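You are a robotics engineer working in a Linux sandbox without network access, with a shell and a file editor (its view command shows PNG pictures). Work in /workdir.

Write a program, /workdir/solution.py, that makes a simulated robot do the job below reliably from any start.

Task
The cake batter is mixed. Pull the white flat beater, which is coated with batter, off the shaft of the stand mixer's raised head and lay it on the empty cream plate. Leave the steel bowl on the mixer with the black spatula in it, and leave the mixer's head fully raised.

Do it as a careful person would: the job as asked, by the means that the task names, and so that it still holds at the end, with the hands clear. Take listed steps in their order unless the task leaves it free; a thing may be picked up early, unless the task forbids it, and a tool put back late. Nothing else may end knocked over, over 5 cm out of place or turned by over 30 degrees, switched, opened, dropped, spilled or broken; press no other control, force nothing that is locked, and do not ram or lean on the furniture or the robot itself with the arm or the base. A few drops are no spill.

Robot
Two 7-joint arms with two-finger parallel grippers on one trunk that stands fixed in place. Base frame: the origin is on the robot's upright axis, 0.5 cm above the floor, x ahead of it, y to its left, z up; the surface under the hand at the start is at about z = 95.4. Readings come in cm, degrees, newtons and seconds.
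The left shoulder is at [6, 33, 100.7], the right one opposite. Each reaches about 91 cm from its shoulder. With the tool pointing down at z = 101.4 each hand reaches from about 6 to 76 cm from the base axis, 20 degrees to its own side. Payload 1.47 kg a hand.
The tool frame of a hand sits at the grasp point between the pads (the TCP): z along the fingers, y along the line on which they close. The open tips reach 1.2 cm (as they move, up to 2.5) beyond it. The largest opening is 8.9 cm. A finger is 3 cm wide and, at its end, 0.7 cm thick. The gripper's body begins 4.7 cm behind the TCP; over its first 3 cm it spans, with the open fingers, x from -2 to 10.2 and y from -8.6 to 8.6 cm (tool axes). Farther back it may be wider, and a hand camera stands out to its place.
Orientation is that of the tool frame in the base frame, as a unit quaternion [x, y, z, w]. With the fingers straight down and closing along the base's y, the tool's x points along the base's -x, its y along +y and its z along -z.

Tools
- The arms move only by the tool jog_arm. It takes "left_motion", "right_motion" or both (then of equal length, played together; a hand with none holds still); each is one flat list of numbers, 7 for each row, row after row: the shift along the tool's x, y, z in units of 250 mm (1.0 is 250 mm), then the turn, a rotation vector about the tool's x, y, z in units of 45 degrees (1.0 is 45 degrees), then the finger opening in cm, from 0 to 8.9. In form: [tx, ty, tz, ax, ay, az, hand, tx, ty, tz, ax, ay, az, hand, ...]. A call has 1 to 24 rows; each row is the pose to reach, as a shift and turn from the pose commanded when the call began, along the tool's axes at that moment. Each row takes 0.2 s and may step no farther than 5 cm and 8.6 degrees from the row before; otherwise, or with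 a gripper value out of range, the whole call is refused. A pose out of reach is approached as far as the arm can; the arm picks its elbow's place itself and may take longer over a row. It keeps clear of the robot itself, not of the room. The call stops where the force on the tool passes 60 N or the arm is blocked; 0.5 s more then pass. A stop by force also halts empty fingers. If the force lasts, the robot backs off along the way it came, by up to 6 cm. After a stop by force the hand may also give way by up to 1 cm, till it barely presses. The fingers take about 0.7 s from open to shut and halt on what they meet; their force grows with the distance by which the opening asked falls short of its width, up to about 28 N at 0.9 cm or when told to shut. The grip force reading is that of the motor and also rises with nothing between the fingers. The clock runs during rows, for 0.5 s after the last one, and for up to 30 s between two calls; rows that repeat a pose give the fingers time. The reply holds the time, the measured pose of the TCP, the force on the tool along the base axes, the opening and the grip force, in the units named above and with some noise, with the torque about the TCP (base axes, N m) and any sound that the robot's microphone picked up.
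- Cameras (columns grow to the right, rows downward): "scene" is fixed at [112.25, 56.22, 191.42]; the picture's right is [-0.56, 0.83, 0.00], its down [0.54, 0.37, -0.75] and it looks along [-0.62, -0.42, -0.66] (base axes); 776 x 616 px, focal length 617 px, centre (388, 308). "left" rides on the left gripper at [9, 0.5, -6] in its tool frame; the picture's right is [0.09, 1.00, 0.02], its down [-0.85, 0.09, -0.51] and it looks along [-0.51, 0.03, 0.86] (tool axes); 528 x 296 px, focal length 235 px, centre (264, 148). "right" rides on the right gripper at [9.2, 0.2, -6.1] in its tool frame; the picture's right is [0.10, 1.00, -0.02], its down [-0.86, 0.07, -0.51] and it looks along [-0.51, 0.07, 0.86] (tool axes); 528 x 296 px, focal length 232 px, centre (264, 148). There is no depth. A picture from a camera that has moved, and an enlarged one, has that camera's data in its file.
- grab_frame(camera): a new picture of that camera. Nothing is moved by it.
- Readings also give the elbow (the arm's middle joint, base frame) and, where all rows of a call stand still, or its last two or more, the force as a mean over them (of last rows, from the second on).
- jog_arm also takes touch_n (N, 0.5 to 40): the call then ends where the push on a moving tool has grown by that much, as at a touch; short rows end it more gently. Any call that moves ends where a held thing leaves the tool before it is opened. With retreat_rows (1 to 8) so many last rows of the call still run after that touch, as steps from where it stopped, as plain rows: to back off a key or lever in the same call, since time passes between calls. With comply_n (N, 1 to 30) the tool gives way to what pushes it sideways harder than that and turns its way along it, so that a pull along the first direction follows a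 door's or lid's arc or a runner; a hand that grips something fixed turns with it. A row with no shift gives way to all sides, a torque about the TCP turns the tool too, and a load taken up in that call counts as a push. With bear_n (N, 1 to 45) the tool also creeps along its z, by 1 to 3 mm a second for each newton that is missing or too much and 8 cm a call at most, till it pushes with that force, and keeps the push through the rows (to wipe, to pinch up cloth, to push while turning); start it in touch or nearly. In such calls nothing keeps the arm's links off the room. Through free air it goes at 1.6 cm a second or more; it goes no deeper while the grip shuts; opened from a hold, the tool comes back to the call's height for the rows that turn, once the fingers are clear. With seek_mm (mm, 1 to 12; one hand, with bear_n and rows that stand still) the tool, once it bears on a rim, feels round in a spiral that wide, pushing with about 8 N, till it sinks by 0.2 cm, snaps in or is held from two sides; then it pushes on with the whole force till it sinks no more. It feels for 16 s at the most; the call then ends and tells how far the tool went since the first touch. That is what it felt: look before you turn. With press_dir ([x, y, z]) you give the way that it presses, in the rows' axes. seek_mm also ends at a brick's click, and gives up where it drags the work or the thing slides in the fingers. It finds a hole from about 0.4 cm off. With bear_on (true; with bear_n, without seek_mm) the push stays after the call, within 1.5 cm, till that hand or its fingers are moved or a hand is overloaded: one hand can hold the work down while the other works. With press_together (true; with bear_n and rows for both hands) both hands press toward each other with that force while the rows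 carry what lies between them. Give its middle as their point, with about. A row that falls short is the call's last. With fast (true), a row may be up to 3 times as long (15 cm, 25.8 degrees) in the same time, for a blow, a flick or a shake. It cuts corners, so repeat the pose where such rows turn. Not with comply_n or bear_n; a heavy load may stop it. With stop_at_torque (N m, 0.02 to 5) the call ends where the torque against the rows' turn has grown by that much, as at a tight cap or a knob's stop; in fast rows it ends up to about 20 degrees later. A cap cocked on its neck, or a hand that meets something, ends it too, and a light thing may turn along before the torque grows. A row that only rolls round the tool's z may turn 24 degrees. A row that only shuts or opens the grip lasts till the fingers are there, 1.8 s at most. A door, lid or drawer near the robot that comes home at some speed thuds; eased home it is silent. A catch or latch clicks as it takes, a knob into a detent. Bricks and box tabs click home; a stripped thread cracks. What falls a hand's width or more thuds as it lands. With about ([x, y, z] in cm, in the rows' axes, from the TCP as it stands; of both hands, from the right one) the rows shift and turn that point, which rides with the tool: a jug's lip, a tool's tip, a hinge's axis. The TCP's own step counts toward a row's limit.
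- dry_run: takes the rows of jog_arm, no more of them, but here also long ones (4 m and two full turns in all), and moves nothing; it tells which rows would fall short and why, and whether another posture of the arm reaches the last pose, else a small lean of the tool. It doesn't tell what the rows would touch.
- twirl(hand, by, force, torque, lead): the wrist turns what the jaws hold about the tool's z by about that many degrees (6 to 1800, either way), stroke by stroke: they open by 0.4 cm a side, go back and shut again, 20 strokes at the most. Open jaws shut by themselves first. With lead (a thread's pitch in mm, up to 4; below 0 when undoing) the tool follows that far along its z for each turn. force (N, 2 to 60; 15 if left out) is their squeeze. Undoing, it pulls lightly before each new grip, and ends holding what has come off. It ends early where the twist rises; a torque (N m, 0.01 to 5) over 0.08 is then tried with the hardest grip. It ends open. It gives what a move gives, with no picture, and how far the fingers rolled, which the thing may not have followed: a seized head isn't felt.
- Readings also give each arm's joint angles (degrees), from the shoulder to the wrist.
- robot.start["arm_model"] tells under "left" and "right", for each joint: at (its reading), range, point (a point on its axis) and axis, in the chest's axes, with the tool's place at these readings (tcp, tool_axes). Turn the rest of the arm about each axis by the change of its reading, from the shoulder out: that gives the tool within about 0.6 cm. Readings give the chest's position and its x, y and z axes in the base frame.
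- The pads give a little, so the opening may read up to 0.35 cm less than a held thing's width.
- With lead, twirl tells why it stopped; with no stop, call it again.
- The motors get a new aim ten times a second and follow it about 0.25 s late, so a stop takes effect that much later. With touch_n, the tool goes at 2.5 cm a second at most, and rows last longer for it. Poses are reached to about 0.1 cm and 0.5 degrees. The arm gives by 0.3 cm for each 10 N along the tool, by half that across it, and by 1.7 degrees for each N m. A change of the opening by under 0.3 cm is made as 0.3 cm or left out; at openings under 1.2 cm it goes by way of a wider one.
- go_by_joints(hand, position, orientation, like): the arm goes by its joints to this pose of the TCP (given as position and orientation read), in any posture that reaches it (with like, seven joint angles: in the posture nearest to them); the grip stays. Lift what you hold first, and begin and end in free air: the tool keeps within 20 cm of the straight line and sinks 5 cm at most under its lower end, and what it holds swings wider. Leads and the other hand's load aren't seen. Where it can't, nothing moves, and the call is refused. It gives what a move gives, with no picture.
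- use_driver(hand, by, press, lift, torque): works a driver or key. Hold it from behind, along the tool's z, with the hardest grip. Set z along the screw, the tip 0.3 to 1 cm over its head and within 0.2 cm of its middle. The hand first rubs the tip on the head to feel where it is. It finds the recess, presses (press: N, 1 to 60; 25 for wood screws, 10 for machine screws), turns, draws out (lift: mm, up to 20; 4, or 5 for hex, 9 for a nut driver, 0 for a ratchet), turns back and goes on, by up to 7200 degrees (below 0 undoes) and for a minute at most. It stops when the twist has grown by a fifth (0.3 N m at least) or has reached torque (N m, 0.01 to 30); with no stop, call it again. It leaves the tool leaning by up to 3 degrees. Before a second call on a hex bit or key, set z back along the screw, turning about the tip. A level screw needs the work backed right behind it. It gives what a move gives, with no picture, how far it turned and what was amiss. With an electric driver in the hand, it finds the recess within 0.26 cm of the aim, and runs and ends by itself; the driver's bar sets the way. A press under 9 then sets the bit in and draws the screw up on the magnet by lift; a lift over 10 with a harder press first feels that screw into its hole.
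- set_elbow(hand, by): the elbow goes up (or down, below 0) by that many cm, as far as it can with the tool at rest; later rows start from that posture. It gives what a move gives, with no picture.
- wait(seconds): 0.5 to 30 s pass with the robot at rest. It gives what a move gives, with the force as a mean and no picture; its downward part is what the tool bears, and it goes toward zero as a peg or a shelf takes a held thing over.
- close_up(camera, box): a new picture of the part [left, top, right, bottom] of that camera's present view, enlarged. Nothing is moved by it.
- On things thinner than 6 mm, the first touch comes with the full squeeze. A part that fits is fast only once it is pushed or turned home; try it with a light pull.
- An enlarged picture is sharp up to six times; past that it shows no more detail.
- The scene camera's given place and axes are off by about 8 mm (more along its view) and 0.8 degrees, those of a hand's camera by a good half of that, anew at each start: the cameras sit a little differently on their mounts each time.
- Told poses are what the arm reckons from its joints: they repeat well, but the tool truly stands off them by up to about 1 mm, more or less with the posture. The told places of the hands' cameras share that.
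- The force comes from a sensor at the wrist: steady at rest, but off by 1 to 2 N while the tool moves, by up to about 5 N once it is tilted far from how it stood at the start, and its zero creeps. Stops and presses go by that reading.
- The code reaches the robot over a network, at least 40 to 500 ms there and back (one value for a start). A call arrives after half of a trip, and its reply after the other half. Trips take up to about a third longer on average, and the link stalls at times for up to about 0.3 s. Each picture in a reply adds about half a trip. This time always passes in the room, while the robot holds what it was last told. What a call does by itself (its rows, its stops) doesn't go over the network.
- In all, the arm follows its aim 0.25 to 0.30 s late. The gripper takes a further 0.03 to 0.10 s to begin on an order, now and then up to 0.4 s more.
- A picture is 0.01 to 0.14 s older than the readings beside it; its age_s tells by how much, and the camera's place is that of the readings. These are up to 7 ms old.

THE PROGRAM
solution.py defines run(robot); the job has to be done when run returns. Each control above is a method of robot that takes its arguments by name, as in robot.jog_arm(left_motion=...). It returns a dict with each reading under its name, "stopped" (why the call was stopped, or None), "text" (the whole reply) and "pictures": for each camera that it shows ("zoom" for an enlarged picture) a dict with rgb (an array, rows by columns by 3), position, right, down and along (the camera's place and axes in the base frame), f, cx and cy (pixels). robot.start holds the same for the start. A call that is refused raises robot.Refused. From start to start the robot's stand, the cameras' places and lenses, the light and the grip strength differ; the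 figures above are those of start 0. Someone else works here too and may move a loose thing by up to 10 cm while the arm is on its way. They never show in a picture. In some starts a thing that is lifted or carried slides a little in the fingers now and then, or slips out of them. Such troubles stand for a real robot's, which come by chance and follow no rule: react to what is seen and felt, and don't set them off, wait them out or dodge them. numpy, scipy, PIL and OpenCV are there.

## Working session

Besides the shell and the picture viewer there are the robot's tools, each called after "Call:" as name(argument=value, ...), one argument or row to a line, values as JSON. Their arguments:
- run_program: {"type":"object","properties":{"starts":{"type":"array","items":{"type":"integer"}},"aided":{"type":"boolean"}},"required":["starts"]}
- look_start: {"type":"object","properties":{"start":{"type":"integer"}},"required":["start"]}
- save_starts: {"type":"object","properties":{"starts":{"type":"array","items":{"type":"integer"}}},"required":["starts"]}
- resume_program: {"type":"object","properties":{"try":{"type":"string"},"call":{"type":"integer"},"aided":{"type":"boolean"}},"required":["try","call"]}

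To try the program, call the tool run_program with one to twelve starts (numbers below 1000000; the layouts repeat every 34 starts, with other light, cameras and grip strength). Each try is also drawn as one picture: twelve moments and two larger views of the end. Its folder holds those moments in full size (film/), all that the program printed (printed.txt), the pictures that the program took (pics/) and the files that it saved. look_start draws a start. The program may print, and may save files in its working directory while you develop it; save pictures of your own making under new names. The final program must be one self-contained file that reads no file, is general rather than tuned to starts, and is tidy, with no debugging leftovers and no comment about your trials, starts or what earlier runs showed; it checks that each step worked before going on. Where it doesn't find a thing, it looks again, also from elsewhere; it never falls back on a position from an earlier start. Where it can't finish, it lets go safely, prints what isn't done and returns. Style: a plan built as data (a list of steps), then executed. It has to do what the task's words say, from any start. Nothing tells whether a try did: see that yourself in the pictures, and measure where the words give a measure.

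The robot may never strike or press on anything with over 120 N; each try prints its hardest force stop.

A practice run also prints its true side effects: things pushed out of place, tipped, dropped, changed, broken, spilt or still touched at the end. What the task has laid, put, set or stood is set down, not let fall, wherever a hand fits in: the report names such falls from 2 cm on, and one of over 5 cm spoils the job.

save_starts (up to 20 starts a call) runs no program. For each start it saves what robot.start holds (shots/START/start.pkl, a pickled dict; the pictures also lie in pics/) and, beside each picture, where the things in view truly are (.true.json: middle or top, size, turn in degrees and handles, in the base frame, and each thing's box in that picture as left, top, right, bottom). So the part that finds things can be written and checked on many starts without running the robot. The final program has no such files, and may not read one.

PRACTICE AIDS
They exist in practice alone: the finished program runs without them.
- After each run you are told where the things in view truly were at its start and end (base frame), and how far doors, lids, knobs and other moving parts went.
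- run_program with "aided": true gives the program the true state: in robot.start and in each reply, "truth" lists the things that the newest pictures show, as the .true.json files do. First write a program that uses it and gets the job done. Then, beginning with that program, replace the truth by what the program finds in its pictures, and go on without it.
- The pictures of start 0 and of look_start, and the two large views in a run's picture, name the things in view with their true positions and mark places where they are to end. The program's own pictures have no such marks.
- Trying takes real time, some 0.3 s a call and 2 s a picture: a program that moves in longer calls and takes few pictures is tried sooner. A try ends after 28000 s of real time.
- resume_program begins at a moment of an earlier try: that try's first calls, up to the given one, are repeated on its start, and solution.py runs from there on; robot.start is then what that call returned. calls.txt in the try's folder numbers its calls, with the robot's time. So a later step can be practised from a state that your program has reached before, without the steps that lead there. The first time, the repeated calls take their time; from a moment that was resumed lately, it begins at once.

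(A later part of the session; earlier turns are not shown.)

```bash
cd /workdir && sed -n 420,845p solution.py
```

```text
    Load is the direction (tool axes) in which a held thing stands out; it could topple if that pointed up.
    """

    def __init__(self, arm, carried, obstacles, load=(0, 0, 0)):
        self.arm, self.carried, self.obstacles, self.load = arm, carried, obstacles + TRUNK, load

    def upturn(self, joints):
        rise = self.arm.forward(joints.reshape(-1, 7))[0][:, 2, :3] @ self.load
        return np.maximum(rise, 0).reshape(joints.shape[:-1])

    def clearance(self, joints):
        centres, radii = self.arm.balls(np.atleast_2d(joints), self.carried)
        hand = len(LINK_RADII)
        foot = rod(centres[0, 0], centres[0, 0] - 27 * Z, 7)(centres[:, hand - 2:]) - radii[hand - 2:]
        own = length(centres[:, hand:, None] - centres[:, None, :8]) - radii[hand:, None] - radii[:8]
        return np.min([gap(self.obstacles, centres, radii), foot.min(1), own.min((1, 2))], 0)

    def is_open(self, a, b, margin):
        """Whether the straight way keeps the load down and keeps the margin, which may shrink toward a tight end."""
        count = int(np.abs(b - a).sum() / 3) + 3
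        upturn = self.upturn(span(a, b, 10))
        if upturn.max() > max(upturn[0], upturn[-1], MOST_UPTURN):
            return False
        room = self.clearance(span(a, b, count))
        ramp = 0.15 * np.arange(count)
        return np.all(room > np.minimum(margin, np.minimum(room[0] + ramp, room[-1] + ramp[::-1]) - 0.3))

    def choose(self, routes, costs, near, margin, tries=24):
        """The best of several routes of tool poses: its index and its postures, or None.

        A route begins with its hardest pose, and the arm must get from each pose to the next without turning over.
        """
        routes = np.asarray(routes)
        index = np.repeat(np.arange(len(routes)), tries)
        seeds = self.arm.random_postures(len(index))
        seeds[::tries] = near
        chain, room = seeds[:, None], np.full(len(index), 8.0)
        for k in range(routes.shape[1]):
            joints, good = self.arm.solve(routes[index, k], chain[:, -1])
            good &= (joints[:, 3] > STRAIGHT_ELBOW) & ((np.abs(joints - chain[:, -1]).max(1) < 60) | (k == 0))
            if good.any():
                room[good] = np.minimum(room[good], self.clearance(joints[good]))
                good &= room > margin
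            if not good.any():
                return None
            index, room, chain = index[good], room[good], np.concatenate([chain, joints[:, None]], 1)[good]
        elbow_height = self.arm.forward(chain[:, 1])[1][:, 3, 2]
        total = np.broadcast_to(costs, len(routes))[index] + self.strain(chain[:, 1:], near).max(1) - 4 * elbow_height
        total += 600 * self.upturn(span(near, chain[:, -1], 8)).max(0)
        best = np.argmin(total + 150 / (room - margin + 0.5))
        return index[best], chain[best, 1:]

    def strain(self, joints, near):
        """How awkward postures are: far from a given one, stretched, or close to the joints' limits."""
        to_limit = np.minimum(joints - self.arm.low, self.arm.high - joints)
        cramp = np.maximum(25 - to_limit, 0).sum(-1) + np.maximum(STRAIGHT_ELBOW + 25 - joints[..., 3], 0)
        return 0.5 * np.abs(joints - near) @ JOINT_WEIGHTS + 3 * cramp

    def way(self, start, goal, margin):
        """Postures that lead from start to goal by straight joint moves, or None."""
        way = [start, goal]
        if not self.is_open(start, goal, margin):
            for scatter in (45, 25, 12):
                way = way and self.shortest_near(way, scatter, margin)
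        return way

    def shortest_near(self, way, scatter, margin):
        """The shortest free way between the ends of a given one, on a map of random postures round it."""
        along = resampled(way, 2)[0]
        vias = RANDOM.choice(along, 900) + RANDOM.normal(size=(900, 7)) * RANDOM.uniform(4, scatter, (900, 1))
        vias = np.clip(vias, self.arm.low, self.arm.high)
        vias = vias[(self.clearance(vias) > margin) & (self.upturn(vias) < MOST_UPTURN)]
        nodes = np.vstack([way[0], *way[:0:-1], vias[:3 * scatter]])
        places = self.arm.forward(nodes)[0][:, :3, 3]
        costs = length(places[:, None] - places) + 0.3 * np.abs(nodes[:, None] - nodes) @ JOINT_WEIGHTS + 5
        if np.any(self.load):
            costs[self.upturn(span(nodes[:, None], nodes, 5)[1:-1]).max(0) > MOST_UPTURN] = np.inf
        is_open = cache(lambda a, b: self.is_open(nodes[a], nodes[b], margin))
        for _ in range(500):
            onward = dijkstra(costs, indices=1, return_predecessors=True)[1]
            if onward[0] < 0:
                break
            route = [0]
            while route[-1] != 1:
                route.append(onward[route[-1]])
            blocked = [leg for leg in zip(route, route[1:]) if not is_open(*leg)]
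            if not blocked:
                return list(nodes[route])
            for a, b in blocked:
                costs[a, b] = costs[b, a] = np.inf
        return way if len(way) > 2 else None

    def hops(self, a, b, longest):
        """A straight joint move, cut into pieces in which the tool goes nearly straight too."""
        track = self.arm.forward(span(a, b, 13))[0][:, :3, 3]
        sinks = min(track[0, 2], track[-1, 2]) - track[:, 2].min()
        if np.abs(b - a).max() < 30 and sinks < 2 and length(np.diff(track, axis=0)).sum() < longest:
            return [b]
        return self.hops(a, (a + b) / 2, longest) + self.hops((a + b) / 2, b, longest)


# ---------------------------------------------------------------- the things

class Thing:
    """Something that was found: its frame, and its size against the drawings above."""

    def __init__(self, frame, scale):
        self.frame, self.scale, self.place = frame, scale, frame[..., :3, 3]

    def at(self, *point):
        return apply(self.frame, self.scale * np.array(point, float))

    def moved(self, motion):
        return type(self)(motion @ self.frame, self.scale)


class Beater(Thing):
    """Origin at the sleeve's mouth, x across the blade's plane, y up the shaft."""

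    def middle(self):
        return self.at(0, -7.4, 0)

    def balls(self):
        rim = resampled(BLADE_RIM + SHOULDERS, 1.2)[0]
        inside = [(0, a, b) for a in (-7, -9, -11, -12.5) for b in (-3, -1, 1, 3)]
        centres = np.vstack([rim, inside, span((0, -0.8, 0), (0, -5, 0), 5)])
        radii = np.r_[np.full(len(centres) - 5, 0.6), np.ones(5)]
        return np.c_[apply(self.frame, self.scale * centres), self.scale * radii]

    def grasp(self, roll, pitch):
        """A tool pose on the sleeve, camera over the blade: rolled round it from square on, pitched to its mouth."""
        z = turn(Y, roll) @ turn(Z, pitch) @ X
        return self.frame @ pose(tool_axes(z, -Y), -GRIP_BELOW_MOUTH * self.scale * Y - GRIP_AHEAD * z)

    def swing(self):
        """How far the beater has pivoted in a tool's frame: 0 is toward the camera, 90 along the fingers."""
        return 90 + np.degrees(np.arctan2(self.frame[0, 1], -self.frame[2, 1]))

    def sweep(self):
        """Balls that cover the room the beater would take in a tool's frame if it pivoted till it hangs."""
        return np.vstack([self.swung(share * (HANGING - self.swing())).balls()[::2] for share in (0.35, 0.7, 1)])

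    def swung(self, angle):
        """The beater in a tool's frame, after its sleeve has pivoted between the pads, away from the camera."""
        return self.moved(pivot(self.at(0, -1.2, 0), turn(Y, -angle)))

    def arcs(self, tools, angle):
        """Ways to some tool poses on which the held beater pivots back by an angle while its lowest point stays put."""
        steps = [self.swung(-part).balls()[:, :3] for part in np.linspace(angle, 0, 7)]
        way = [tools]
        for after, before in zip(steps, steps[1:]):
            lowest = np.argmin(tools[:, 2, :3] @ (after + before).T, 1)
            way.insert(0, shifted(way[0], np.einsum("nij,nj->ni", tools[:, :3, :3], (after - before)[lowest])))
        return np.stack(way, 1)


def holds():
    """Frames that the beater can take in a tool's frame with its sleeve between the pads, in the order of its swing."""
    swing, roll, along, across = np.transpose(
        list(product(range(-30, 190, 4), range(-50, 51, 10), (0.2, 1.2, 2.2), (-0.5, 0.3, 1.1))))
    axes = turn(Y, -swing) @ np.c_[Z, -X, -Y]
    return pose(axes @ turn(Y, roll), GRIP_AHEAD * Z + along[:, None] * axes[..., 1] + across[:, None] * axes[..., 0])


def blade_evidence(views, frames, scale, tolerance):
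    """How well the views together show the beater in each of the frames. Seen edge on, it would match any line."""
    total = 0
    for view in views:
        facing = np.sum(frames[:, :3, 0] * unit(view.frame[:3, 3] - Beater(frames, scale).middle()), 1)
        total += np.minimum(3 * np.abs(facing), 1) * view.match(beater_outline(1), frames, scale, tolerance)
    return total


class Head(Thing):
    """Origin at the mouth of the seated beater's sleeve, y up the shaft, z toward the nose."""

    def sinking(self, angles):
        """The head's motion as it sinks on its hinge."""
        return pivot(self.at(0, 1, -15.4), turn(self.frame[:3, 0], angles))

    def body(self):
        s = self.scale
        return [box(self.frame, s * np.array((-5.9, 4.6, -23)), s * np.array((5.9, 15.4, 7.7)), 2.5),
                drum(self.at(0, 1.6, 1.55), self.at(0, 5, 1.55), 3.7 * s),
                drum(self.at(0, 2.6, 1.55), self.at(0, 5, 1.55), 4.9 * s),
                rod(self.at(0, -1.2, 0), self.at(0, 2, 0), 0.6)]

    def press(self, swing, tilt):
        """A tool pose with the edge of the shut fingertips on the nose."""
        axes = tool_axes(turn(Z, swing) @ turn(Y, tilt) @ X, Z)
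        return self.frame @ pose(axes, self.scale * np.array((0, 11.3, 7.6)) + axes @ (1.5, 0, -2.5))


class Mixer(Thing):
    """Origin at the mouth of the seated beater's sleeve, y level toward the column, z up."""

    def __init__(self, frame, scale):
        super().__init__(frame, scale)
        self.head = Head(frame @ RAISED_HEAD, scale)
        self.seated = Beater(frame @ SEATED_BEATER, scale)
        self.across, self.up_shaft, self.to_nose = self.head.frame[:3, :3].T

    def block(self, low, high):
        return box(self.frame, self.scale * np.array(low), self.scale * np.array(high))

    def stand(self):
        """Column, foot, bowl and spatula."""
        return [self.block((-5.5, 3.5, -34), (5.5, 18, -8.5)), self.block((-10.7, -17, -34), (10.7, 21, -30)),
                drum(self.at(0, -7.7, -34), self.at(0, -7.7, -12), 11.2 * self.scale),
                rod(self.at(-2.9, -14, -16.6), self.at(-5.8, -21.8, -4.8), 1.3)]

    def surroundings(self):
        """Room left for whatever else stands on the counter: behind the mixer, beyond it and past the board."""
        return [self.block((-18, 26, -34), (90, 90, 12)), self.block((20, -8, -34), (90, 90, -16)),
                self.block((-32, -160, -34), (90, -76, -12))]

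    def worktop(self, height):
        return self.block((-32, -200, -130), (120, 200, -33.9 + height))


class Plate(Thing):
    """Origin at the middle of the rim."""

    def gap(self, frame, balls):
        """How high some balls in a frame are over the dish, or over the utensils that may lie round it."""
        centres = apply(frame, balls[:, :3]) - self.frame[:3, 3]
        surface = np.interp(length(centres[..., :2]) / self.scale, (5.5, 10.4, 12, 14), (-1.5, 0, 0, 4.5))
        return np.min(centres[..., 2] - self.scale * surface - balls[:, 3], -1)


# ---------------------------------------------------------------- the robot

class Trouble(Exception):
    """A step did not work."""


class Refusal(Trouble):
    """A move was not made, because the robot or the planner saw no way to make it."""


class Link:
    """Makes the robot's calls and keeps its latest readings."""

    def __init__(self, robot):
        self.robot, self.readings = robot, dict(robot.start)

    def call(self, control, **arguments):
        try:
            reply = getattr(self.robot, control)(**arguments)
        except self.robot.Refused as refusal:
            raise Refusal(f"{control} was refused: {refusal}") from None
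        self.readings.update(reply)
        return reply


class Camera:
    def __init__(self, link, name, slack):
        self.link, self.name, self.slack, self.fix = link, name, slack, np.eye(4)

    def view(self, picture):
        return View(picture, self.slack, self.fix)

    def picture(self):
        return self.link.call("grab_frame", camera=self.name)["pictures"][self.name]

    def look(self, at=None, radius=0):
        """A new view: the whole picture, or a close-up of a ball round a point if that is in sight."""
        whole = self.view(self.picture())
        if at is None:
            return whole
        size, middle = np.array(whole.rgb.shape[1::-1]), whole.project(at)
        half = np.abs(whole.project(at + radius * np.vstack([np.eye(3), -np.eye(3)])) - middle).max() * size / size[1]
        if np.any(middle < 0) or np.any(middle > size) or half[1] > 0.4 * size[1]:
            return whole
        middle = np.clip(middle, half, size - half)
        reply = self.link.call("close_up", camera=self.name, box=[int(v) for v in (*(middle - half), *(middle + half))])
        return self.view(reply["pictures"]["zoom"])


class SceneCamera(Camera):
    def __init__(self, link):
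        super().__init__(link, "scene", 1.5)

    def align(self, outline, thing):
        """Correct the camera's told place by the outline of a thing whose place the hand cameras have found."""
        view = View(self.picture(), 0)
        seen, _, match = best_fit(outline, [view], [(thing.frame, thing.scale)] * 4, (1.5, 1.5, 1.5, 0, 0, 0.8, 0),
                                  (1.5, 0.6, 0.25), pose(view.frame[:3, :3], thing.place))
        if match[0] > 0.45:
            self.fix, self.slack = thing.frame @ np.linalg.inv(seen), 0.5


class Hand(Camera):
    """An arm with its gripper and camera. In a tight place it keeps the poses that lead out again."""

    def __init__(self, link, name):
        super().__init__(link, name, 0.6)
        self.arm, self.opening, self.held, self.way_out = Arm(link.readings, name), FULL_OPENING, None, []
        self.mount = View(link.robot.start["pictures"][name], 0, np.linalg.inv(self.pose))
        self.finger_views = [self.mount]

    def reading(self, what):
        return np.array(self.link.readings[f"{self.name}_{what}"], float)

    @property
    def pose(self):
        return pose(Rotation.from_quat(self.reading("orientation")).as_matrix(), self.reading("position"))

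    @property
    def joints(self):
        return self.reading("joint angles")

    def carried(self):
        """Balls for the gripper, a held beater and its sweep. The sweep needs no margin round it."""
        load = [self.held.balls(), self.held.sweep() - (0, 0, 0, MARGINS[0])] if self.held else []
        return np.vstack([gripper_balls(self.reading("gripper_width"))] + load)

    def load(self):
        return unit(self.held.middle() - GRIP_AHEAD * Z)

    def shape(self, postures=None):
        """The arm as an obstacle, as it stands or in some postures."""
        centres, radii = self.arm.balls(self.joints[None] if postures is None else postures, self.carried())
        return cluster(centres.reshape(-1, 3), np.tile(radii, len(centres)))

    def view(self, picture):
        return View(picture, self.slack, self.pose @ self.fix @ np.linalg.inv(self.pose))

    def calibrate(self):
        """Find where the camera truly sits from where it sees the open fingers."""
        self.finger_views = self.finger_views[-3:] + [View(self.picture(), 0, np.linalg.inv(self.pose))]
        guesses = [(pose(place=k * self.mount.frame[:3, 2]), 1) for k in (-1.5, -0.7, 0, 0.7, 1.5)]
        seen, _, match = best_fit(FINGERS_OUTLINE, self.finger_views, guesses, (0.3, 0.3, 0.3, 0, 0, 0, 0),
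                                  (0.2, 0.1, 0.05))
        if match.max() > 0.3:
            self.fix, self.slack = np.linalg.inv(seen), 0.2

    def vantages(self, eyes, target):
        """Tool poses that put the camera at one of the eyes, facing the target, either way up."""
        poses = []
        for eye in eyes:
            along = unit(np.subtract(target, eye))
            right = unit(np.cross(along, Z))
            rolled = np.c_[right, np.cross(along, right), along] @ turn(Z, (-30, 0, 30, 150, 180, 210))
            poses += list(pose(rolled, eye) @ np.linalg.inv(self.mount.frame))
        return np.array(poses)

    def is_empty(self):
        return self.reading("gripper_width") < 0.3

    def act(self, control, **arguments):
        reply = self.link.call(control, **arguments)
        if self.held and self.is_empty():
            self.held = None
            raise Trouble("the beater slipped out of the fingers")
        return reply

    def rows(self, shifts, turns=(0, 0, 0), **options):
        """One jog; shifts and turns are in the tool's axes."""
        shifts = np.array(shifts, float)
        table = np.c_[shifts / 25, np.broadcast_to(turns, shifts.shape) / 45, np.full(len(shifts), self.opening)]
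        return self.act("jog_arm", **{f"{self.name}_motion": table.ravel().tolist()}, **options)

    def glide(self, target, step=2.0, **options):
        """Go straight to a pose; tells whether something stopped the hand."""
        for _ in range(6):
            change = np.linalg.inv(self.pose) @ target
            twist = Rotation.from_matrix(change[:3, :3]).as_rotvec(degrees=True)
            count = int(max(length(change[:3, 3]) / step, length(twist) / min(7, 5 * step))) + 1
            shares = np.arange(1, min(count, 24) + 1)[:, None] / count
            if self.rows(shares * change[:3, 3], shares * twist, **options)["stopped"]:
                return True
            if count <= 24:
                break
        return False

    def reach(self, target, step=2.0, **options):
        if self.glide(target, step, **options) or length(self.pose[:3, 3] - target[:3, 3]) > 1:
            raise Trouble(f"the {self.name} hand did not get where it was sent")

    def nudge(self, by, tilt=0):
        """Shift the commanded pose a little (base axes) and tilt it about the pads, then rest; gives the force."""
        shares = np.array((0.5, 1, 1, 1, 1))[:, None]
        self.rows(shares * (by @ self.pose[:3, :3]), shares * tilt * Y, about=[0, 0, 1])
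        return self.reading("contact_force")

    def settle(self):
        """Rest a moment; gives the force on the tool."""
        self.act("wait", seconds=0.5)
        return self.reading("contact_force")

    def set_fingers(self, opening):
        if opening != self.opening:
            self.opening = opening
            self.rows(np.zeros((3, 3)))

    def withdraw(self):
        while self.way_out:
            self.glide(self.way_out.pop(0), 1.2)

    def travel(self, space, goal):
        """Go to a posture along a free way, in short hops so that the arm keeps to that way."""
        for margin in MARGINS:
            way = space.way(self.joints, goal, margin)
            if way and all(self.hop(hop) for leg in zip(way, way[1:])
                           for hop in space.hops(*leg, 18 if self.held else 40)):
                return
        raise Refusal(f"the {self.name} arm found no free way")

    def hop(self, joints):
        """Go to a nearby posture; tells whether the arm took that one, and not another with the same tool pose."""
        tool = self.arm.forward(joints[None])[0][0]
        try:
            stopped = self.act("go_by_joints", hand=self.name, position=tool[:3, 3].tolist(), like=joints.tolist(),
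                               orientation=Rotation.from_matrix(tool[:3, :3]).as_quat().tolist())["stopped"]
        except Refusal:
            stopped = self.glide(tool)
        if stopped:
            raise Trouble(f"the {self.name} arm met something")
        return np.abs(self.joints - joints).max() < 20


# ---------------------------------------------------------------- the job

class Stage(Enum):
```

Call:
run_program(
  starts=[13602,13633,13603,13605,13607,13609,13612,13616,13620,13624,13627,13631],
  aided=false,
)

```text
start 13602: the program ran to its end; ended at 202 s after 138 calls; force stops 0; side effects: none; picture: runs/083_start13602/film.png
truly, at the start (base frame, cm): flat beater middle [76.1, 27.4, 126.0], turned 50.0 degrees; cream side plate middle [80.6, -9.0, 98.3], turned 51.0 degrees; vanilla bottle cap middle [54.9, -62.6, 114.7], turned 176.0 degrees; vanilla bottle middle [54.9, -62.6, 105.6], turned 176.0 degrees; wire whisk middle [66.1, -33.9, 98.8], turned 114.0 degrees
truly, at the end (base frame, cm): flat beater middle [80.8, -9.2, 98.6], turned -58.0 degrees; cream side plate middle [80.5, -9.0, 98.3], turned 48.0 degrees; rubber spatula middle [73.4, 19.6, 113.5], turned -109.0 degrees; plastic chopping board middle [72.7, -14.5, 96.7], turned 85.0 degrees; steel mixing bowl middle [76.1, 26.0, 108.6], turned 84.0 degrees; beater shaft middle [75.9, 34.3, 130.5], turned to -2.1 degrees (shut 0.0, open 360.0); mixer gear hub middle [75.9, 35.3, 133.0], turned to -0.9 degrees (shut 0.0, open 360.0); wire whisk middle [66.1, -33.9, 98.8], turned 114.0 degrees; stand mixer middle [75.8, 35.8, 108.3], turned 92.0 degrees
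truly, parts that move: mixer gear hub turns from 0 (shut) to 360 (open) degrees: 0 at the start, -1.2 to 0.3 on the way, -0.9 at the end; beater shaft turns from 0 (shut) to 360 (open) degrees: 0 at the start, -2.8 to 0.8 on the way, -2.1 at the end; mixer head turns from 0 (shut) to 57 (open) degrees: 57 at the start, 56.8 to 57 on the way, 57 at the end; mixer speed dial turns from 0 (shut) to 180 (open) degrees: 0 at the start, 0 to 0 on the way, 0 at the end
done: the beater lies on the plate

start 13633: the program ran to its end; ended at 168 s after 113 calls; force stops 0; side effects: none; picture: runs/083_start13633/film.png
truly, at the start (base frame, cm): flat beater middle [67.6, 20.9, 128.6], turned 50.0 degrees; cream side plate middle [73.4, -15.2, 100.3], turned 12.0 degrees; mixer head middle [67.0, 39.9, 132.0], turned to 57.0 degrees (shut 0.0, open 57.0); beater shaft middle [67.4, 27.9, 133.1], turned to -0.0 degrees (shut 0.0, open 360.0); mixer gear hub middle [67.4, 28.9, 135.7], turned to -0.0 degrees (shut 0.0, open 360.0); striped dish cloth middle [52.7, 53.8, 98.4], its own corners [[59.4, 45.3, 98.2], [59.6, 45.9, 98.3], [59.3, 46.0, 98.5], [58.7, 45.6, 98.7]], 26% lying open; rubber spatula middle [64.9, 12.8, 115.8], turned -109.0 degrees; wire whisk middle [63.2, -41.7, 100.8], turned 75.0 degrees; stand mixer middle [67.3, 29.4, 110.5], turned 92.0 degrees; steel mixing bowl middle [67.7, 19.4, 110.9], turned 84.0 degrees; plastic chopping board middle [64.4, -21.9, 98.7], turned 85.0 degrees; mixer speed dial middle [74.6, 41.0, 133.8], turned to -0.0 degrees (shut 0.0, open 180.0); vanilla bottle middle [55.5, -67.5, 107.7], turned 149.0 degrees
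truly, at the end (base frame, cm): flat beater middle [73.5, -15.3, 100.6], turned -74.0 degrees; cream side plate middle [73.4, -15.2, 100.3], turned 12.0 degrees; rubber spatula middle [64.9, 12.8, 115.8], turned -109.0 degrees; plastic chopping board middle [64.4, -21.9, 98.7], turned 85.0 degrees; steel mixing bowl middle [67.7, 19.4, 110.9], turned 84.0 degrees; wire whisk middle [63.2, -41.7, 100.8], turned 75.0 degrees; vanilla bottle middle [55.5, -67.5, 107.7], turned 149.0 degrees; beater shaft middle [67.4, 27.8, 133.1], turned to 3.2 degrees (shut 0.0, open 360.0); mixer gear hub middle [67.4, 28.9, 135.7], turned to 1.4 degrees (shut 0.0, open 360.0)
truly, parts that move: mixer head turns from 0 (shut) to 57 (open) degrees: 57 at the start, 56.7 to 57 on the way, 57 at the end; beater shaft turns from 0 (shut) to 360 (open) degrees: -0 at the start, -0.3 to 3.2 on the way, 3.2 at the end; mixer gear hub turns from 0 (shut) to 360 (open) degrees: -0 at the start, -0.1 to 1.4 on the way, 1.4 at the end; mixer speed dial turns from 0 (shut) to 180 (open) degrees: -0 at the start, -0 to -0 on the way, 0 at the end
done: the beater lies on the plate

start 13603: the program ran to its end; ended at 172 s after 120 calls; force stops 0; side effects: none; picture: runs/083_start13603/film.png
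truly, at the start (base frame, cm): flat beater middle [64.0, 19.9, 126.4], turned 57.0 degrees; cream side plate middle [73.2, -15.4, 98.8], turned 95.0 degrees; mixer head middle [61.1, 38.4, 129.7], turned to 57.0 degrees (shut 0.0, open 57.0); beater shaft middle [63.0, 26.7, 130.8], turned to 0.0 degrees (shut 0.0, open 360.0); mixer gear hub middle [62.8, 27.7, 133.4], turned to 0.0 degrees (shut 0.0, open 360.0); striped dish cloth middle [45.6, 50.1, 96.8], its own corners [[53.1, 42.7, 96.6], [53.2, 43.3, 96.8], [52.9, 43.4, 97.0], [52.4, 42.9, 97.2]], 26% lying open; stand mixer middle [62.6, 28.2, 108.7], turned 99.0 degrees; mixer speed dial middle [68.4, 40.3, 131.5], turned to 0.0 degrees (shut 0.0, open 180.0); rubber spatula middle [62.3, 11.8, 113.9], turned -102.0 degrees; ring biscuit middle [54.9, 62.7, 114.8], turned 55.0 degrees; steel mixing bowl middle [64.2, 18.5, 109.1], turned 91.0 degrees; wire whisk middle [63.0, -43.0, 99.5], turned 36.0 degrees; ring biscuit middle [59.2, 59.4, 114.2], turned -144.0 degrees; ring biscuit middle [51.8, 65.7, 115.5], turned 18.0 degrees; ring biscuit middle [55.8, 61.9, 110.9], turned -114.0 degrees; ring biscuit middle [51.3, 66.3, 111.5], turned -139.0 degrees
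truly, at the end (base frame, cm): flat beater middle [73.3, -15.3, 99.1], turned 16.0 degrees; cream side plate middle [73.2, -15.4, 98.8], turned 95.0 degrees; mixer gear hub middle [62.8, 27.7, 133.4], turned to -0.2 degrees (shut 0.0, open 360.0); beater shaft middle [63.0, 26.7, 130.8], turned to -0.4 degrees (shut 0.0, open 360.0); mixer head middle [61.1, 38.4, 129.7], turned to 57.0 degrees (shut 0.0, open 57.0); mixer speed dial middle [68.4, 40.3, 131.5], turned to 0.0 degrees (shut 0.0, open 180.0); plastic chopping board middle [66.0, -22.0, 97.1], turned 92.0 degrees; wire whisk middle [63.0, -43.0, 99.5], turned 36.0 degrees; rubber spatula middle [62.3, 11.9, 113.9], turned -102.0 degrees
truly, parts that move: mixer head turns from 0 (shut) to 57 (open) degrees: 57 at the start, 57 to 57 on the way, 57 at the end; beater shaft turns from 0 (shut) to 360 (open) degrees: 0 at the start, -0.4 to 2.9 on the way, -0.4 at the end; mixer gear hub turns from 0 (shut) to 360 (open) degrees: 0 at the start, -0.2 to 1.2 on the way, -0.2 at the end; mixer speed dial turns from 0 (shut) to 180 (open) degrees: 0 at the start, 0 to 0 on the way, 0 at the end
done: the beater lies on the plate

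start 13605: the program ran to its end; ended at 155 s after 120 calls; force stops 0; side effects: none; picture: runs/083_start13605/film.png
truly, at the start (base frame, cm): flat beater middle [59.4, 6.0, 112.5], turned 49.0 degrees; cream side plate middle [62.7, -26.6, 88.0], turned 99.0 degrees; ring biscuit middle [53.9, 47.9, 103.0], turned 10.0 degrees; ring biscuit middle [53.4, 52.4, 102.3], turned -10.0 degrees; glass jar lid middle [61.8, 50.9, 120.6], turned 83.0 degrees; ring biscuit middle [54.9, 56.8, 102.2], turned -131.0 degrees; ring biscuit middle [53.5, 48.4, 99.4], turned -147.0 degrees; ring biscuit middle [56.1, 54.8, 102.7], turned 87.0 degrees; ring biscuit middle [55.4, 49.0, 101.1], turned 71.0 degrees; ring biscuit middle [55.7, 53.2, 101.6], turned 134.0 degrees; ring biscuit middle [56.3, 44.8, 102.4], turned 48.0 degrees; ring biscuit middle [54.1, 53.9, 98.7], turned 166.0 degrees; ring biscuit middle [58.3, 49.0, 102.7], turned 79.0 degrees; ring biscuit middle [60.0, 49.6, 103.8], turned 105.0 degrees; ring biscuit middle [58.4, 45.0, 101.2], turned 113.0 degrees; ring biscuit middle [58.9, 51.1, 100.9], turned 99.0 degrees
truly, at the end (base frame, cm): flat beater middle [62.8, -26.7, 88.2], turned -26.0 degrees; cream side plate middle [62.4, -26.6, 88.0], turned 98.0 degrees; mixer gear hub middle [59.2, 13.0, 118.8], turned to 1.1 degrees (shut 0.0, open 360.0); beater shaft middle [59.2, 12.1, 116.5], turned to 2.6 degrees (shut 0.0, open 360.0); mixer head middle [59.0, 22.6, 115.5], turned to 57.0 degrees (shut 0.0, open 57.0); mixer speed dial middle [65.7, 23.5, 117.1], turned to 0.0 degrees (shut 0.0, open 180.0); plastic chopping board middle [56.1, -31.3, 86.5], turned 84.0 degrees; wire whisk middle [53.5, -46.2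, 88.6], turned 68.0 degrees; rubber spatula middle [56.9, -1.0, 101.4], turned -110.0 degrees; steel mixing bowl middle [59.4, 4.7, 97.1], turned 83.0 degrees
truly, parts that move: mixer gear hub turns from 0 (shut) to 360 (open) degrees: -0 at the start, -0 to 1.2 on the way, 1.1 at the end; beater shaft turns from 0 (shut) to 360 (open) degrees: -0 at the start, -0 to 2.9 on the way, 2.6 at the end; mixer head turns from 0 (shut) to 57 (open) degrees: 57 at the start, 57 to 57 on the way, 57 at the end; mixer speed dial turns from 0 (shut) to 180 (open) degrees: 0 at the start, 0 to 0 on the way, 0 at the end
done: the beater lies on the plate

start 13607: the program ran to its end; ended at 176 s after 119 calls; force stops 0; side effects: none; picture: runs/083_start13607/film.png
truly, at the start (base frame, cm): flat beater middle [65.7, 16.6, 128.7], turned 57.0 degrees; cream side plate middle [76.4, -18.6, 100.5], turned 136.0 degrees; mixer head middle [62.9, 35.4, 132.1], turned to 57.0 degrees (shut 0.0, open 57.0); striped dish cloth middle [47.1, 47.5, 98.5], its own corners [[54.8, 39.9, 98.3], [54.9, 40.6, 98.5], [54.6, 40.6, 98.7], [54.1, 40.1, 98.9]], 26% lying open; beater shaft middle [64.7, 23.5, 133.3], turned to -0.0 degrees (shut 0.0, open 360.0); mixer gear hub middle [64.5, 24.5, 135.9], turned to -0.0 degrees (shut 0.0, open 360.0); ring biscuit middle [56.7, 60.2, 117.0], turned 55.0 degrees; stand mixer middle [64.4, 25.0, 110.6], turned 98.0 degrees; ring biscuit middle [53.5, 63.4, 117.7], turned 18.0 degrees; ring biscuit middle [61.1, 56.9, 116.4], turned -144.0 degrees; ring biscuit middle [57.6, 59.5, 113.0], turned -114.0 degrees; ring biscuit middle [53.0, 63.9, 113.6], turned -140.0 degrees; mixer speed dial middle [70.3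, 37.3, 133.9], turned to 0.0 degrees (shut 0.0, open 180.0); ring biscuit middle [61.5, 59.6, 117.2], turned 92.0 degrees; steel mixing bowl middle [65.9, 15.1, 111.0], turned 90.0 degrees; rubber spatula middle [63.9, 8.3, 116.0], turned -102.0 degrees
truly, at the end (base frame, cm): flat beater middle [77.0, -18.6, 100.8], turned 3.0 degrees; cream side plate middle [76.5, -18.6, 100.5], turned 136.0 degrees; mixer gear hub middle [64.5, 24.5, 135.9], turned to 1.1 degrees (shut 0.0, open 360.0); beater shaft middle [64.7, 23.5, 133.3], turned to 2.6 degrees (shut 0.0, open 360.0); mixer head middle [62.9, 35.5, 132.1], turned to 57.0 degrees (shut 0.0, open 57.0); mixer speed dial middle [70.3, 37.3, 133.9], turned to 0.0 degrees (shut 0.0, open 180.0); plastic chopping board middle [67.4, -26.2, 98.8], turned 92.0 degrees; wire whisk middle [66.6, -44.4, 101.3], turned 75.0 degrees; rubber spatula middle [63.9, 8.3, 115.9], turned -102.0 degrees; vanilla bottle cap middle [51.8, -71.4, 117.1], turned 137.0 degrees
truly, parts that move: mixer head turns from 0 (shut) to 57 (open) degrees: 57 at the start, 57 to 57 on the way, 57 at the end; beater shaft turns from 0 (shut) to 360 (open) degrees: -0 at the start, -0 to 5 on the way, 2.6 at the end; mixer gear hub turns from 0 (shut) to 360 (open) degrees: -0 at the start, -0 to 2.1 on the way, 1.1 at the end; mixer speed dial turns from 0 (shut) to 180 (open) degrees: 0 at the start, 0 to 0 on the way, 0 at the end
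done: the beater lies on the plate

start 13609: the program ran to its end; ended at 190 s after 118 calls; force stops 0; side effects: none; picture: runs/083_start13609/film.png
truly, at the start (base frame, cm): flat beater middle [51.8, 22.3, 112.4], turned 63.0 degrees; cream side plate middle [65.0, -8.0, 87.9], turned -147.0 degrees; glass jar lid middle [44.1, 66.6, 115.9], turned 97.0 degrees; mixer head middle [47.6, 38.3, 115.4], turned to 57.0 degrees (shut 0.0, open 57.0); ring biscuit middle [38.1, 62.4, 100.6], turned 24.0 degrees; ring biscuit middle [36.8, 66.1, 100.1], turned 3.0 degrees; ring biscuit middle [40.7, 60.3, 100.1], turned 61.0 degrees; mixer speed dial middle [53.8, 40.6, 117.0], turned to 0.0 degrees (shut 0.0, open 180.0); ring biscuit middle [41.5, 64.2, 100.5], turned 92.0 degrees; ring biscuit middle [39.1, 63.7, 99.0], turned 84.0 degrees; ring biscuit middle [42.8, 65.2, 101.4], turned 118.0 degrees; ring biscuit middle [38.5, 68.7, 100.4], turned 101.0 degrees; ring biscuit middle [44.5, 61.6, 101.5], turned 93.0 degrees; ring biscuit middle [38.5, 67.3, 99.5], turned 147.0 degrees; ring biscuit middle [37.1, 70.1, 100.0], turned -117.0 degrees; ring biscuit middle [37.6, 62.8, 97.6], turned -133.0 degrees
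truly, at the end (base frame, cm): flat beater middle [66.0, -8.1, 88.4], turned -15.0 degrees; cream side plate middle [65.0, -8.0, 87.9], turned -147.0 degrees; mixer gear hub middle [50.0, 29.0, 118.7], turned to 1.4 degrees (shut 0.0, open 360.0); beater shaft middle [50.2, 28.1, 116.4], turned to 3.3 degrees (shut 0.0, open 360.0); plastic chopping board middle [57.4, -14.5, 86.5], turned 98.0 degrees; mixer head middle [47.6, 38.3, 115.4], turned to 57.0 degrees (shut 0.0, open 57.0); wire whisk middle [56.1, -32.3, 88.4], turned 84.0 degrees; mixer speed dial middle [53.8, 40.7, 117.0], turned to 0.0 degrees (shut 0.0, open 180.0); rubber spatula middle [51.1, 15.0, 101.3], turned -96.0 degrees; steel mixing bowl middle [52.2, 21.1, 97.1], turned 97.0 degrees; glass mixing bowl middle [74.1, -42.4, 90.7], turned 98.0 degrees; small prep bowl middle [74.0, -41.9, 90.2], turned 98.0 degrees; deep prep bowl middle [74.0, -41.9, 89.7], turned 98.0 degrees
truly, parts that move: mixer head turns from 0 (shut) to 57 (open) degrees: 57 at the start, 57 to 57 on the way, 57 at the end; mixer speed dial turns from 0 (shut) to 180 (open) degrees: 0 at the start, 0 to 0 on the way, 0 at the end; mixer gear hub turns from 0 (shut) to 360 (open) degrees: 0 at the start, 0 to 1.4 on the way, 1.4 at the end; beater shaft turns from 0 (shut) to 360 (open) degrees: 0 at the start, -0.1 to 3.3 on the way, 3.3 at the end
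done: the beater lies on the plate

start 13612: the program ran to its end; ended at 177 s after 123 calls; force stops 0; side effects: none; picture: runs/083_start13612/film.png
truly, at the start (base frame, cm): flat beater middle [64.1, 20.9, 126.7], turned 54.0 degrees; cream side plate middle [71.8, -16.1, 98.7], turned 62.0 degrees; mixer gear hub middle [63.3, 28.9, 133.7], turned to 0.0 degrees (shut 0.0, open 360.0); beater shaft middle [63.4, 27.8, 131.2], turned to 0.0 degrees (shut 0.0, open 360.0); wire whisk middle [62.4, -38.5, 99.5], turned 73.0 degrees; plastic chopping board middle [64.0, -21.6, 97.0], turned 89.0 degrees; mixer head middle [62.1, 39.7, 130.0], turned to 57.0 degrees (shut 0.0, open 57.0); rubber spatula middle [62.0, 12.8, 114.0], turned -105.0 degrees
truly, at the end (base frame, cm): flat beater middle [72.3, -15.9, 99.0], turned 17.0 degrees; cream side plate middle [71.8, -16.1, 98.7], turned 62.0 degrees; mixer gear hub middle [63.2, 28.9, 133.7], turned to 0.4 degrees (shut 0.0, open 360.0); beater shaft middle [63.3, 27.8, 131.2], turned to 0.9 degrees (shut 0.0, open 360.0); mixer head middle [62.1, 39.8, 130.0], turned to 57.0 degrees (shut 0.0, open 57.0); mixer speed dial middle [69.5, 41.3, 131.8], turned to 0.0 degrees (shut 0.0, open 180.0); wire whisk middle [62.4, -38.5, 99.5], turned 73.0 degrees; plastic chopping board middle [64.0, -21.6, 97.0], turned 89.0 degrees; rubber spatula middle [62.0, 12.8, 114.0], turned -105.0 degrees
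truly, parts that move: mixer gear hub turns from 0 (shut) to 360 (open) degrees: 0 at the start, -0.2 to 1.6 on the way, 0.4 at the end; beater shaft turns from 0 (shut) to 360 (open) degrees: 0 at the start, -0.6 to 3.8 on the way, 0.9 at the end; mixer head turns from 0 (shut) to 57 (open) degrees: 57 at the start, 57 to 57 on the way, 57 at the end; mixer speed dial turns from 0 (shut) to 180 (open) degrees: 0 at the start, 0 to 0 on the way, 0 at the end
done: the beater lies on the plate

start 13616: the program ran to its end; ended at 189 s after 113 calls; force stops 0; side effects: none; picture: runs/083_start13616/film.png
truly, at the start (base frame, cm): flat beater middle [58.5, 17.7, 115.8], turned 63.0 degrees; cream side plate middle [70.1, -14.6, 90.4], turned -137.0 degrees; mixer gear hub middle [56.7, 24.7, 122.2], turned to -0.0 degrees (shut 0.0, open 360.0); beater shaft middle [56.9, 23.8, 119.9], turned to -0.0 degrees (shut 0.0, open 360.0); mixer head middle [54.2, 34.3, 118.9], turned to 57.0 degrees (shut 0.0, open 57.0); mixer speed dial middle [60.6, 36.7, 120.5], turned to 0.0 degrees (shut 0.0, open 180.0); rubber spatula middle [57.7, 10.1, 104.3], turned -96.0 degrees; steel mixing bowl middle [58.8, 16.4, 99.9], turned 97.0 degrees; stand mixer middle [56.5, 25.1, 99.5], turned 105.0 degrees
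truly, at the end (base frame, cm): flat beater middle [70.3, -14.8, 90.7], turned -13.0 degrees; cream side plate middle [69.9, -14.7, 90.4], turned -139.0 degrees; mixer gear hub middle [56.7, 24.7, 122.2], turned to 0.4 degrees (shut 0.0, open 360.0); beater shaft middle [56.9, 23.8, 119.9], turned to 0.9 degrees (shut 0.0, open 360.0); mixer head middle [54.1, 34.3, 118.9], turned to 57.0 degrees (shut 0.0, open 57.0); mixer speed dial middle [60.6, 36.7, 120.5], turned to 0.0 degrees (shut 0.0, open 180.0); wire whisk middle [65.2, -36.3, 91.0], turned 82.0 degrees; plastic chopping board middle [64.2, -20.5, 88.9], turned 98.0 degrees; rubber spatula middle [57.7, 10.1, 104.3], turned -96.0 degrees
truly, parts that move: mixer gear hub turns from 0 (shut) to 360 (open) degrees: -0 at the start, -0.2 to 0.6 on the way, 0.4 at the end; beater shaft turns from 0 (shut) to 360 (open) degrees: -0 at the start, -0.4 to 1.4 on the way, 0.9 at the end; mixer head turns from 0 (shut) to 57 (open) degrees: 57 at the start, 57 to 57 on the way, 57 at the end; mixer speed dial turns from 0 (shut) to 180 (open) degrees: 0 at the start, 0 to 0 on the way, 0 at the end
done: the beater lies on the plate

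start 13620: the program ran to its end; ended at 178 s after 115 calls; force stops 0; side effects: none; picture: runs/083_start13620/film.png
truly, at the start (base frame, cm): flat beater middle [50.5, 14.4, 112.9], turned 57.0 degrees; cream side plate middle [57.7, -18.0, 88.0], turned 138.0 degrees; glass jar lid middle [47.2, 59.8, 118.2], turned 91.0 degrees; ring biscuit middle [40.3, 56.0, 101.9], turned 18.0 degrees; ring biscuit middle [39.3, 60.1, 101.3], turned -3.0 degrees; ring biscuit middle [42.8, 53.5, 101.3], turned 55.0 degrees; mixer head middle [47.9, 31.0, 115.8], turned to 57.0 degrees (shut 0.0, open 57.0); ring biscuit middle [41.4, 62.7, 101.6], turned 95.0 degrees; ring biscuit middle [44.2, 57.6, 101.6], turned 86.0 degrees; ring biscuit middle [45.6, 58.4, 102.6], turned 112.0 degrees; ring biscuit middle [41.5, 57.2, 100.1], turned 78.0 degrees; ring biscuit middle [47.1, 54.4, 102.7], turned 87.0 degrees; ring biscuit middle [41.2, 61.2, 100.6], turned 141.0 degrees; ring biscuit middle [40.0, 64.4, 101.1], turned -123.0 degrees; ring biscuit middle [39.8, 56.5, 98.6], turned -139.0 degrees; ring biscuit middle [46.8, 53.0, 101.5], turned 93.0 degrees
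truly, at the end (base frame, cm): flat beater middle [58.2, -18.0, 88.3], turned -9.0 degrees; cream side plate middle [57.7, -18.0, 88.0], turned 138.0 degrees; mixer gear hub middle [49.4, 21.4, 119.2], turned to 0.6 degrees (shut 0.0, open 360.0); beater shaft middle [49.5, 20.5, 116.9], turned to 1.4 degrees (shut 0.0, open 360.0); plastic chopping board middle [52.3, -23.3, 86.5], turned 92.0 degrees; mixer head middle [47.9, 31.0, 115.8], turned to 57.0 degrees (shut 0.0, open 57.0); wire whisk middle [46.4, -41.1, 88.7], turned 44.0 degrees; mixer speed dial middle [54.4, 32.7, 117.5], turned to 0.0 degrees (shut 0.0, open 180.0); rubber spatula middle [49.0, 7.1, 101.6], turned -102.0 degrees; vanilla bottle cap middle [48.6, -59.8, 101.4], turned 119.0 degrees; vanilla bottle middle [48.6, -59.8, 93.9], turned 119.0 degrees; steel mixing bowl middle [50.7, 13.1, 97.3], turned 91.0 degrees
truly, parts that move: mixer head turns from 0 (shut) to 57 (open) degrees: 57 at the start, 57 to 57 on the way, 57 at the end; mixer gear hub turns from 0 (shut) to 360 (open) degrees: -0 at the start, -0.1 to 0.6 on the way, 0.6 at the end; mixer speed dial turns from 0 (shut) to 180 (open) degrees: 0 at the start, 0 to 0 on the way, 0 at the end; beater shaft turns from 0 (shut) to 360 (open) degrees: -0 at the start, -0.3 to 1.4 on the way, 1.4 at the end
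done: the beater lies on the plate

start 13624: the program ran to its end; ended at 187 s after 127 calls; force stops 0; side effects: none; picture: runs/083_start13624/film.png
truly, at the start (base frame, cm): flat beater middle [53.4, 13.9, 115.9], turned 53.0 degrees; cream side plate middle [62.1, -21.8, 90.5], turned -22.0 degrees; mixer gear hub middle [52.9, 21.1, 122.3], turned to 0.0 degrees (shut 0.0, open 360.0); beater shaft middle [52.9, 20.2, 120.0], turned to 0.0 degrees (shut 0.0, open 360.0); mixer head middle [52.0, 31.0, 118.9], turned to 57.0 degrees (shut 0.0, open 57.0); rubber spatula middle [51.4, 6.5, 104.4], turned -106.0 degrees; mixer speed dial middle [58.8, 32.3, 120.6], turned to 0.0 degrees (shut 0.0, open 180.0); steel mixing bowl middle [53.5, 12.6, 99.9], turned 87.0 degrees
truly, at the end (base frame, cm): flat beater middle [62.7, -22.0, 90.8], turned -27.0 degrees; cream side plate middle [62.0, -21.7, 90.5], turned -23.0 degrees; mixer gear hub middle [52.8, 21.1, 122.3], turned to 1.1 degrees (shut 0.0, open 360.0); beater shaft middle [52.9, 20.2, 120.0], turned to 2.7 degrees (shut 0.0, open 360.0); mixer head middle [52.0, 31.0, 118.9], turned to 57.0 degrees (shut 0.0, open 57.0); mixer speed dial middle [58.8, 32.3, 120.6], turned to 0.0 degrees (shut 0.0, open 180.0); plastic chopping board middle [52.5, -24.7, 88.9], turned 88.0 degrees; wire whisk middle [48.7, -41.7, 91.2], turned 109.0 degrees; rubber spatula middle [51.4, 6.6, 104.4], turned -106.0 degrees
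truly, parts that move: mixer gear hub turns from 0 (shut) to 360 (open) degrees: 0 at the start, -0.1 to 1.7 on the way, 1.1 at the end; beater shaft turns from 0 (shut) to 360 (open) degrees: 0 at the start, -0.4 to 4.1 on the way, 2.7 at the end; mixer head turns from 0 (shut) to 57 (open) degrees: 57 at the start, 57 to 57 on the way, 57 at the end; mixer speed dial turns from 0 (shut) to 180 (open) degrees: 0 at the start, 0 to 0 on the way, 0 at the end
done: the beater lies on the plate

start 13627: the program ran to its end; ended at 176 s after 117 calls; force stops 0; side effects: none; picture: runs/083_start13627/film.png
truly, at the start (base frame, cm): flat beater middle [60.1, 9.7, 113.3], turned 56.0 degrees; cream side plate middle [68.5, -22.3, 88.6], turned 3.0 degrees; glass jar lid middle [57.7, 54.8, 117.0], turned 90.0 degrees; ring biscuit middle [51.1, 51.4, 101.6], turned 17.0 degrees; ring biscuit middle [50.2, 55.2, 101.0], turned -4.0 degrees; ring biscuit middle [51.0, 59.2, 100.9], turned -124.0 degrees; ring biscuit middle [52.3, 57.6, 101.4], turned 94.0 degrees; ring biscuit middle [52.1, 56.2, 100.4], turned 141.0 degrees; ring biscuit middle [52.3, 52.5, 99.9], turned 77.0 degrees; ring biscuit middle [50.7, 51.8, 98.5], turned -140.0 degrees; ring biscuit middle [53.5, 48.9, 101.0], turned 54.0 degrees; ring biscuit middle [54.8, 52.8, 101.4], turned 86.0 degrees; ring biscuit middle [50.6, 56.6, 97.8], turned 173.0 degrees; ring biscuit middle [56.2, 53.5, 102.3], turned 112.0 degrees; ring biscuit middle [55.3, 49.3, 100.0], turned 120.0 degrees; ring biscuit middle [57.5, 49.8, 102.4], turned 86.0 degrees
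truly, at the end (base frame, cm): flat beater middle [68.8, -22.4, 88.9], turned -10.0 degrees; cream side plate middle [68.4, -22.4, 88.6], turned 2.0 degrees; mixer gear hub middle [59.1, 16.7, 119.5], turned to 0.1 degrees (shut 0.0, open 360.0); beater shaft middle [59.3, 15.8, 117.2], turned to 0.1 degrees (shut 0.0, open 360.0); mixer head middle [57.8, 26.2, 116.2], turned to 57.0 degrees (shut 0.0, open 57.0); mixer speed dial middle [64.3, 27.8, 117.8], turned to 0.0 degrees (shut 0.0, open 180.0); plastic chopping board middle [61.3, -27.6, 87.2], turned 91.0 degrees; rubber spatula middle [58.5, 2.6, 102.1], turned -103.0 degrees; wire whisk middle [60.4, -43.4, 89.3], turned 75.0 degrees; steel mixing bowl middle [60.3, 8.5, 97.8], turned 90.0 degrees
truly, parts that move: mixer head turns from 0 (shut) to 57 (open) degrees: 57 at the start, 57 to 57 on the way, 57 at the end; mixer gear hub turns from 0 (shut) to 360 (open) degrees: -0 at the start, -0.3 to 0.4 on the way, 0.1 at the end; mixer speed dial turns from 0 (shut) to 180 (open) degrees: 0 at the start, 0 to 0 on the way, 0 at the end; beater shaft turns from 0 (shut) to 360 (open) degrees: -0 at the start, -0.7 to 1 on the way, 0.1 at the end
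done: the beater lies on the plate

start 13631: the program ran to its end; ended at 160 s after 124 calls; force stops 0; side effects: none; picture: runs/083_start13631/film.png
truly, at the start (base frame, cm): flat beater middle [65.8, 18.5, 123.9], turned 50.0 degrees; cream side plate middle [70.2, -17.2, 96.8], turned 140.0 degrees; ring biscuit middle [59.4, 64.5, 113.3], turned 11.0 degrees; ring biscuit middle [58.9, 69.5, 112.6], turned -10.0 degrees; ring biscuit middle [62.1, 61.1, 112.7], turned 48.0 degrees; mixer head middle [65.3, 36.8, 127.1], turned to 57.0 degrees (shut 0.0, open 57.0); ring biscuit middle [59.0, 65.1, 109.4], turned -147.0 degrees; ring biscuit middle [61.1, 65.7, 111.2], turned 71.0 degrees; glass jar lid middle [68.1, 67.9, 132.6], turned 83.0 degrees; ring biscuit middle [61.3, 70.4, 111.8], turned 134.0 degrees; ring biscuit middle [64.4, 61.4, 111.3], turned 113.0 degrees; ring biscuit middle [64.2, 65.8, 113.1], turned 79.0 degrees; ring biscuit middle [62.9, 60.3, 108.8], turned -121.0 degrees; ring biscuit middle [61.8, 72.1, 113.0], turned 87.0 degrees; ring biscuit middle [61.8, 67.9, 110.0], turned 49.0 degrees
truly, at the end (base frame, cm): flat beater middle [69.8, -17.2, 97.1], turned 2.0 degrees; cream side plate middle [69.6, -17.3, 96.8], turned 139.0 degrees; mixer gear hub middle [65.6, 26.2, 130.7], turned to 1.3 degrees (shut 0.0, open 360.0); plastic chopping board middle [62.5, -22.5, 95.2], turned 85.0 degrees; beater shaft middle [65.6, 25.2, 128.2], turned to 3.1 degrees (shut 0.0, open 360.0); mixer head middle [65.3, 36.8, 127.1], turned to 57.0 degrees (shut 0.0, open 57.0); wire whisk middle [59.8, -38.5, 97.5], turned 69.0 degrees; mixer speed dial middle [72.6, 37.8, 128.9], turned to 0.0 degrees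 (shut 0.0, open 180.0); rubber spatula middle [63.2, 10.9, 111.6], turned -109.0 degrees; steel mixing bowl middle [65.8, 17.1, 106.9], turned 84.0 degrees
truly, parts that move: mixer head turns from 0 (shut) to 57 (open) degrees: 57 at the start, 57 to 57 on the way, 57 at the end; mixer gear hub turns from 0 (shut) to 360 (open) degrees: -0 at the start, -0.2 to 1.8 on the way, 1.3 at the end; beater shaft turns from 0 (shut) to 360 (open) degrees: -0 at the start, -0.4 to 4.4 on the way, 3.1 at the end; mixer speed dial turns from 0 (shut) to 180 (open) degrees: 0 at the start, 0 to 0 on the way, 0 at the end
done: the beater lies on the plate
```

```bash
cd /workdir && cmp solution.py solution_083.py && echo same && ls runs/083_start13602 runs/083_start13602/film && for d in runs/083_*; do echo "$d: $(cat $d/printed.txt | tr '\n' '|')"; done
python3 - <<'E'
import glob
from PIL import Image, ImageDraw
ds=sorted(glob.glob('runs/083_*'))
ims=[]
for d in ds:
    f=sorted(glob.glob(d+'/film/*.png'))[-1]
    im=Image.open(f).convert('RGB'); print(f,im.size)
    im=im.resize((520,int(520*im.size[1]/im.size[0])))
    ImageDraw.Draw(im).text((5,5),d[-5:],fill=(255,0,0)); ims.append(im)
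w,h=ims[0].size
M=Image.new('RGB',(4*w,3*h))
for i,im in enumerate(ims): M.paste(im,((i%4)*w,(i//4)*h))
M.save('dev/end083.png')
E
```

```text
same
runs/083_start13602:
calls.txt
film
film.png
pics
printed.txt
solution.py

runs/083_start13602/film:
00_0s.png
01_11s.png
02_30s.png
03_37s.png
04_59s.png
05_77s.png
06_97s.png
07_116s.png
08_155s.png
09_175s.png
10_198s.png
11_202s.png
runs/083_start13602: done: the beater lies on the plate|
runs/083_start13603: done: the beater lies on the plate|
runs/083_start13605: done: the beater lies on the plate|
runs/083_start13607: done: the beater lies on the plate|
runs/083_start13609: done: the beater lies on the plate|
runs/083_start13612: done: the beater lies on the plate|
runs/083_start13616: done: the beater lies on the plate|
runs/083_start13620: done: the beater lies on the plate|
runs/083_start13624: done: the beater lies on the plate|
runs/083_start13627: done: the beater lies on the plate|
runs/083_start13631: done: the beater lies on the plate|
runs/083_start13633: done: the beater lies on the plate|
runs/083_start13602/film/11_202s.png (640, 400)
runs/083_start13603/film/11_172s.png (640, 400)
runs/083_start13605/film/11_155s.png (640, 400)
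runs/083_start13607/film/11_176s.png (640, 400)
runs/083_start13609/film/11_190s.png (640, 400)
runs/083_start13612/film/11_177s.png (640, 400)
runs/083_start13616/film/11_189s.png (640, 400)
runs/083_start13620/film/11_178s.png (640, 400)
runs/083_start13624/film/11_187s.png (640, 400)
runs/083_start13627/film/11_176s.png (640, 400)
runs/083_start13631/film/11_160s.png (640, 400)
runs/083_start13633/film/11_168s.png (640, 400)
```

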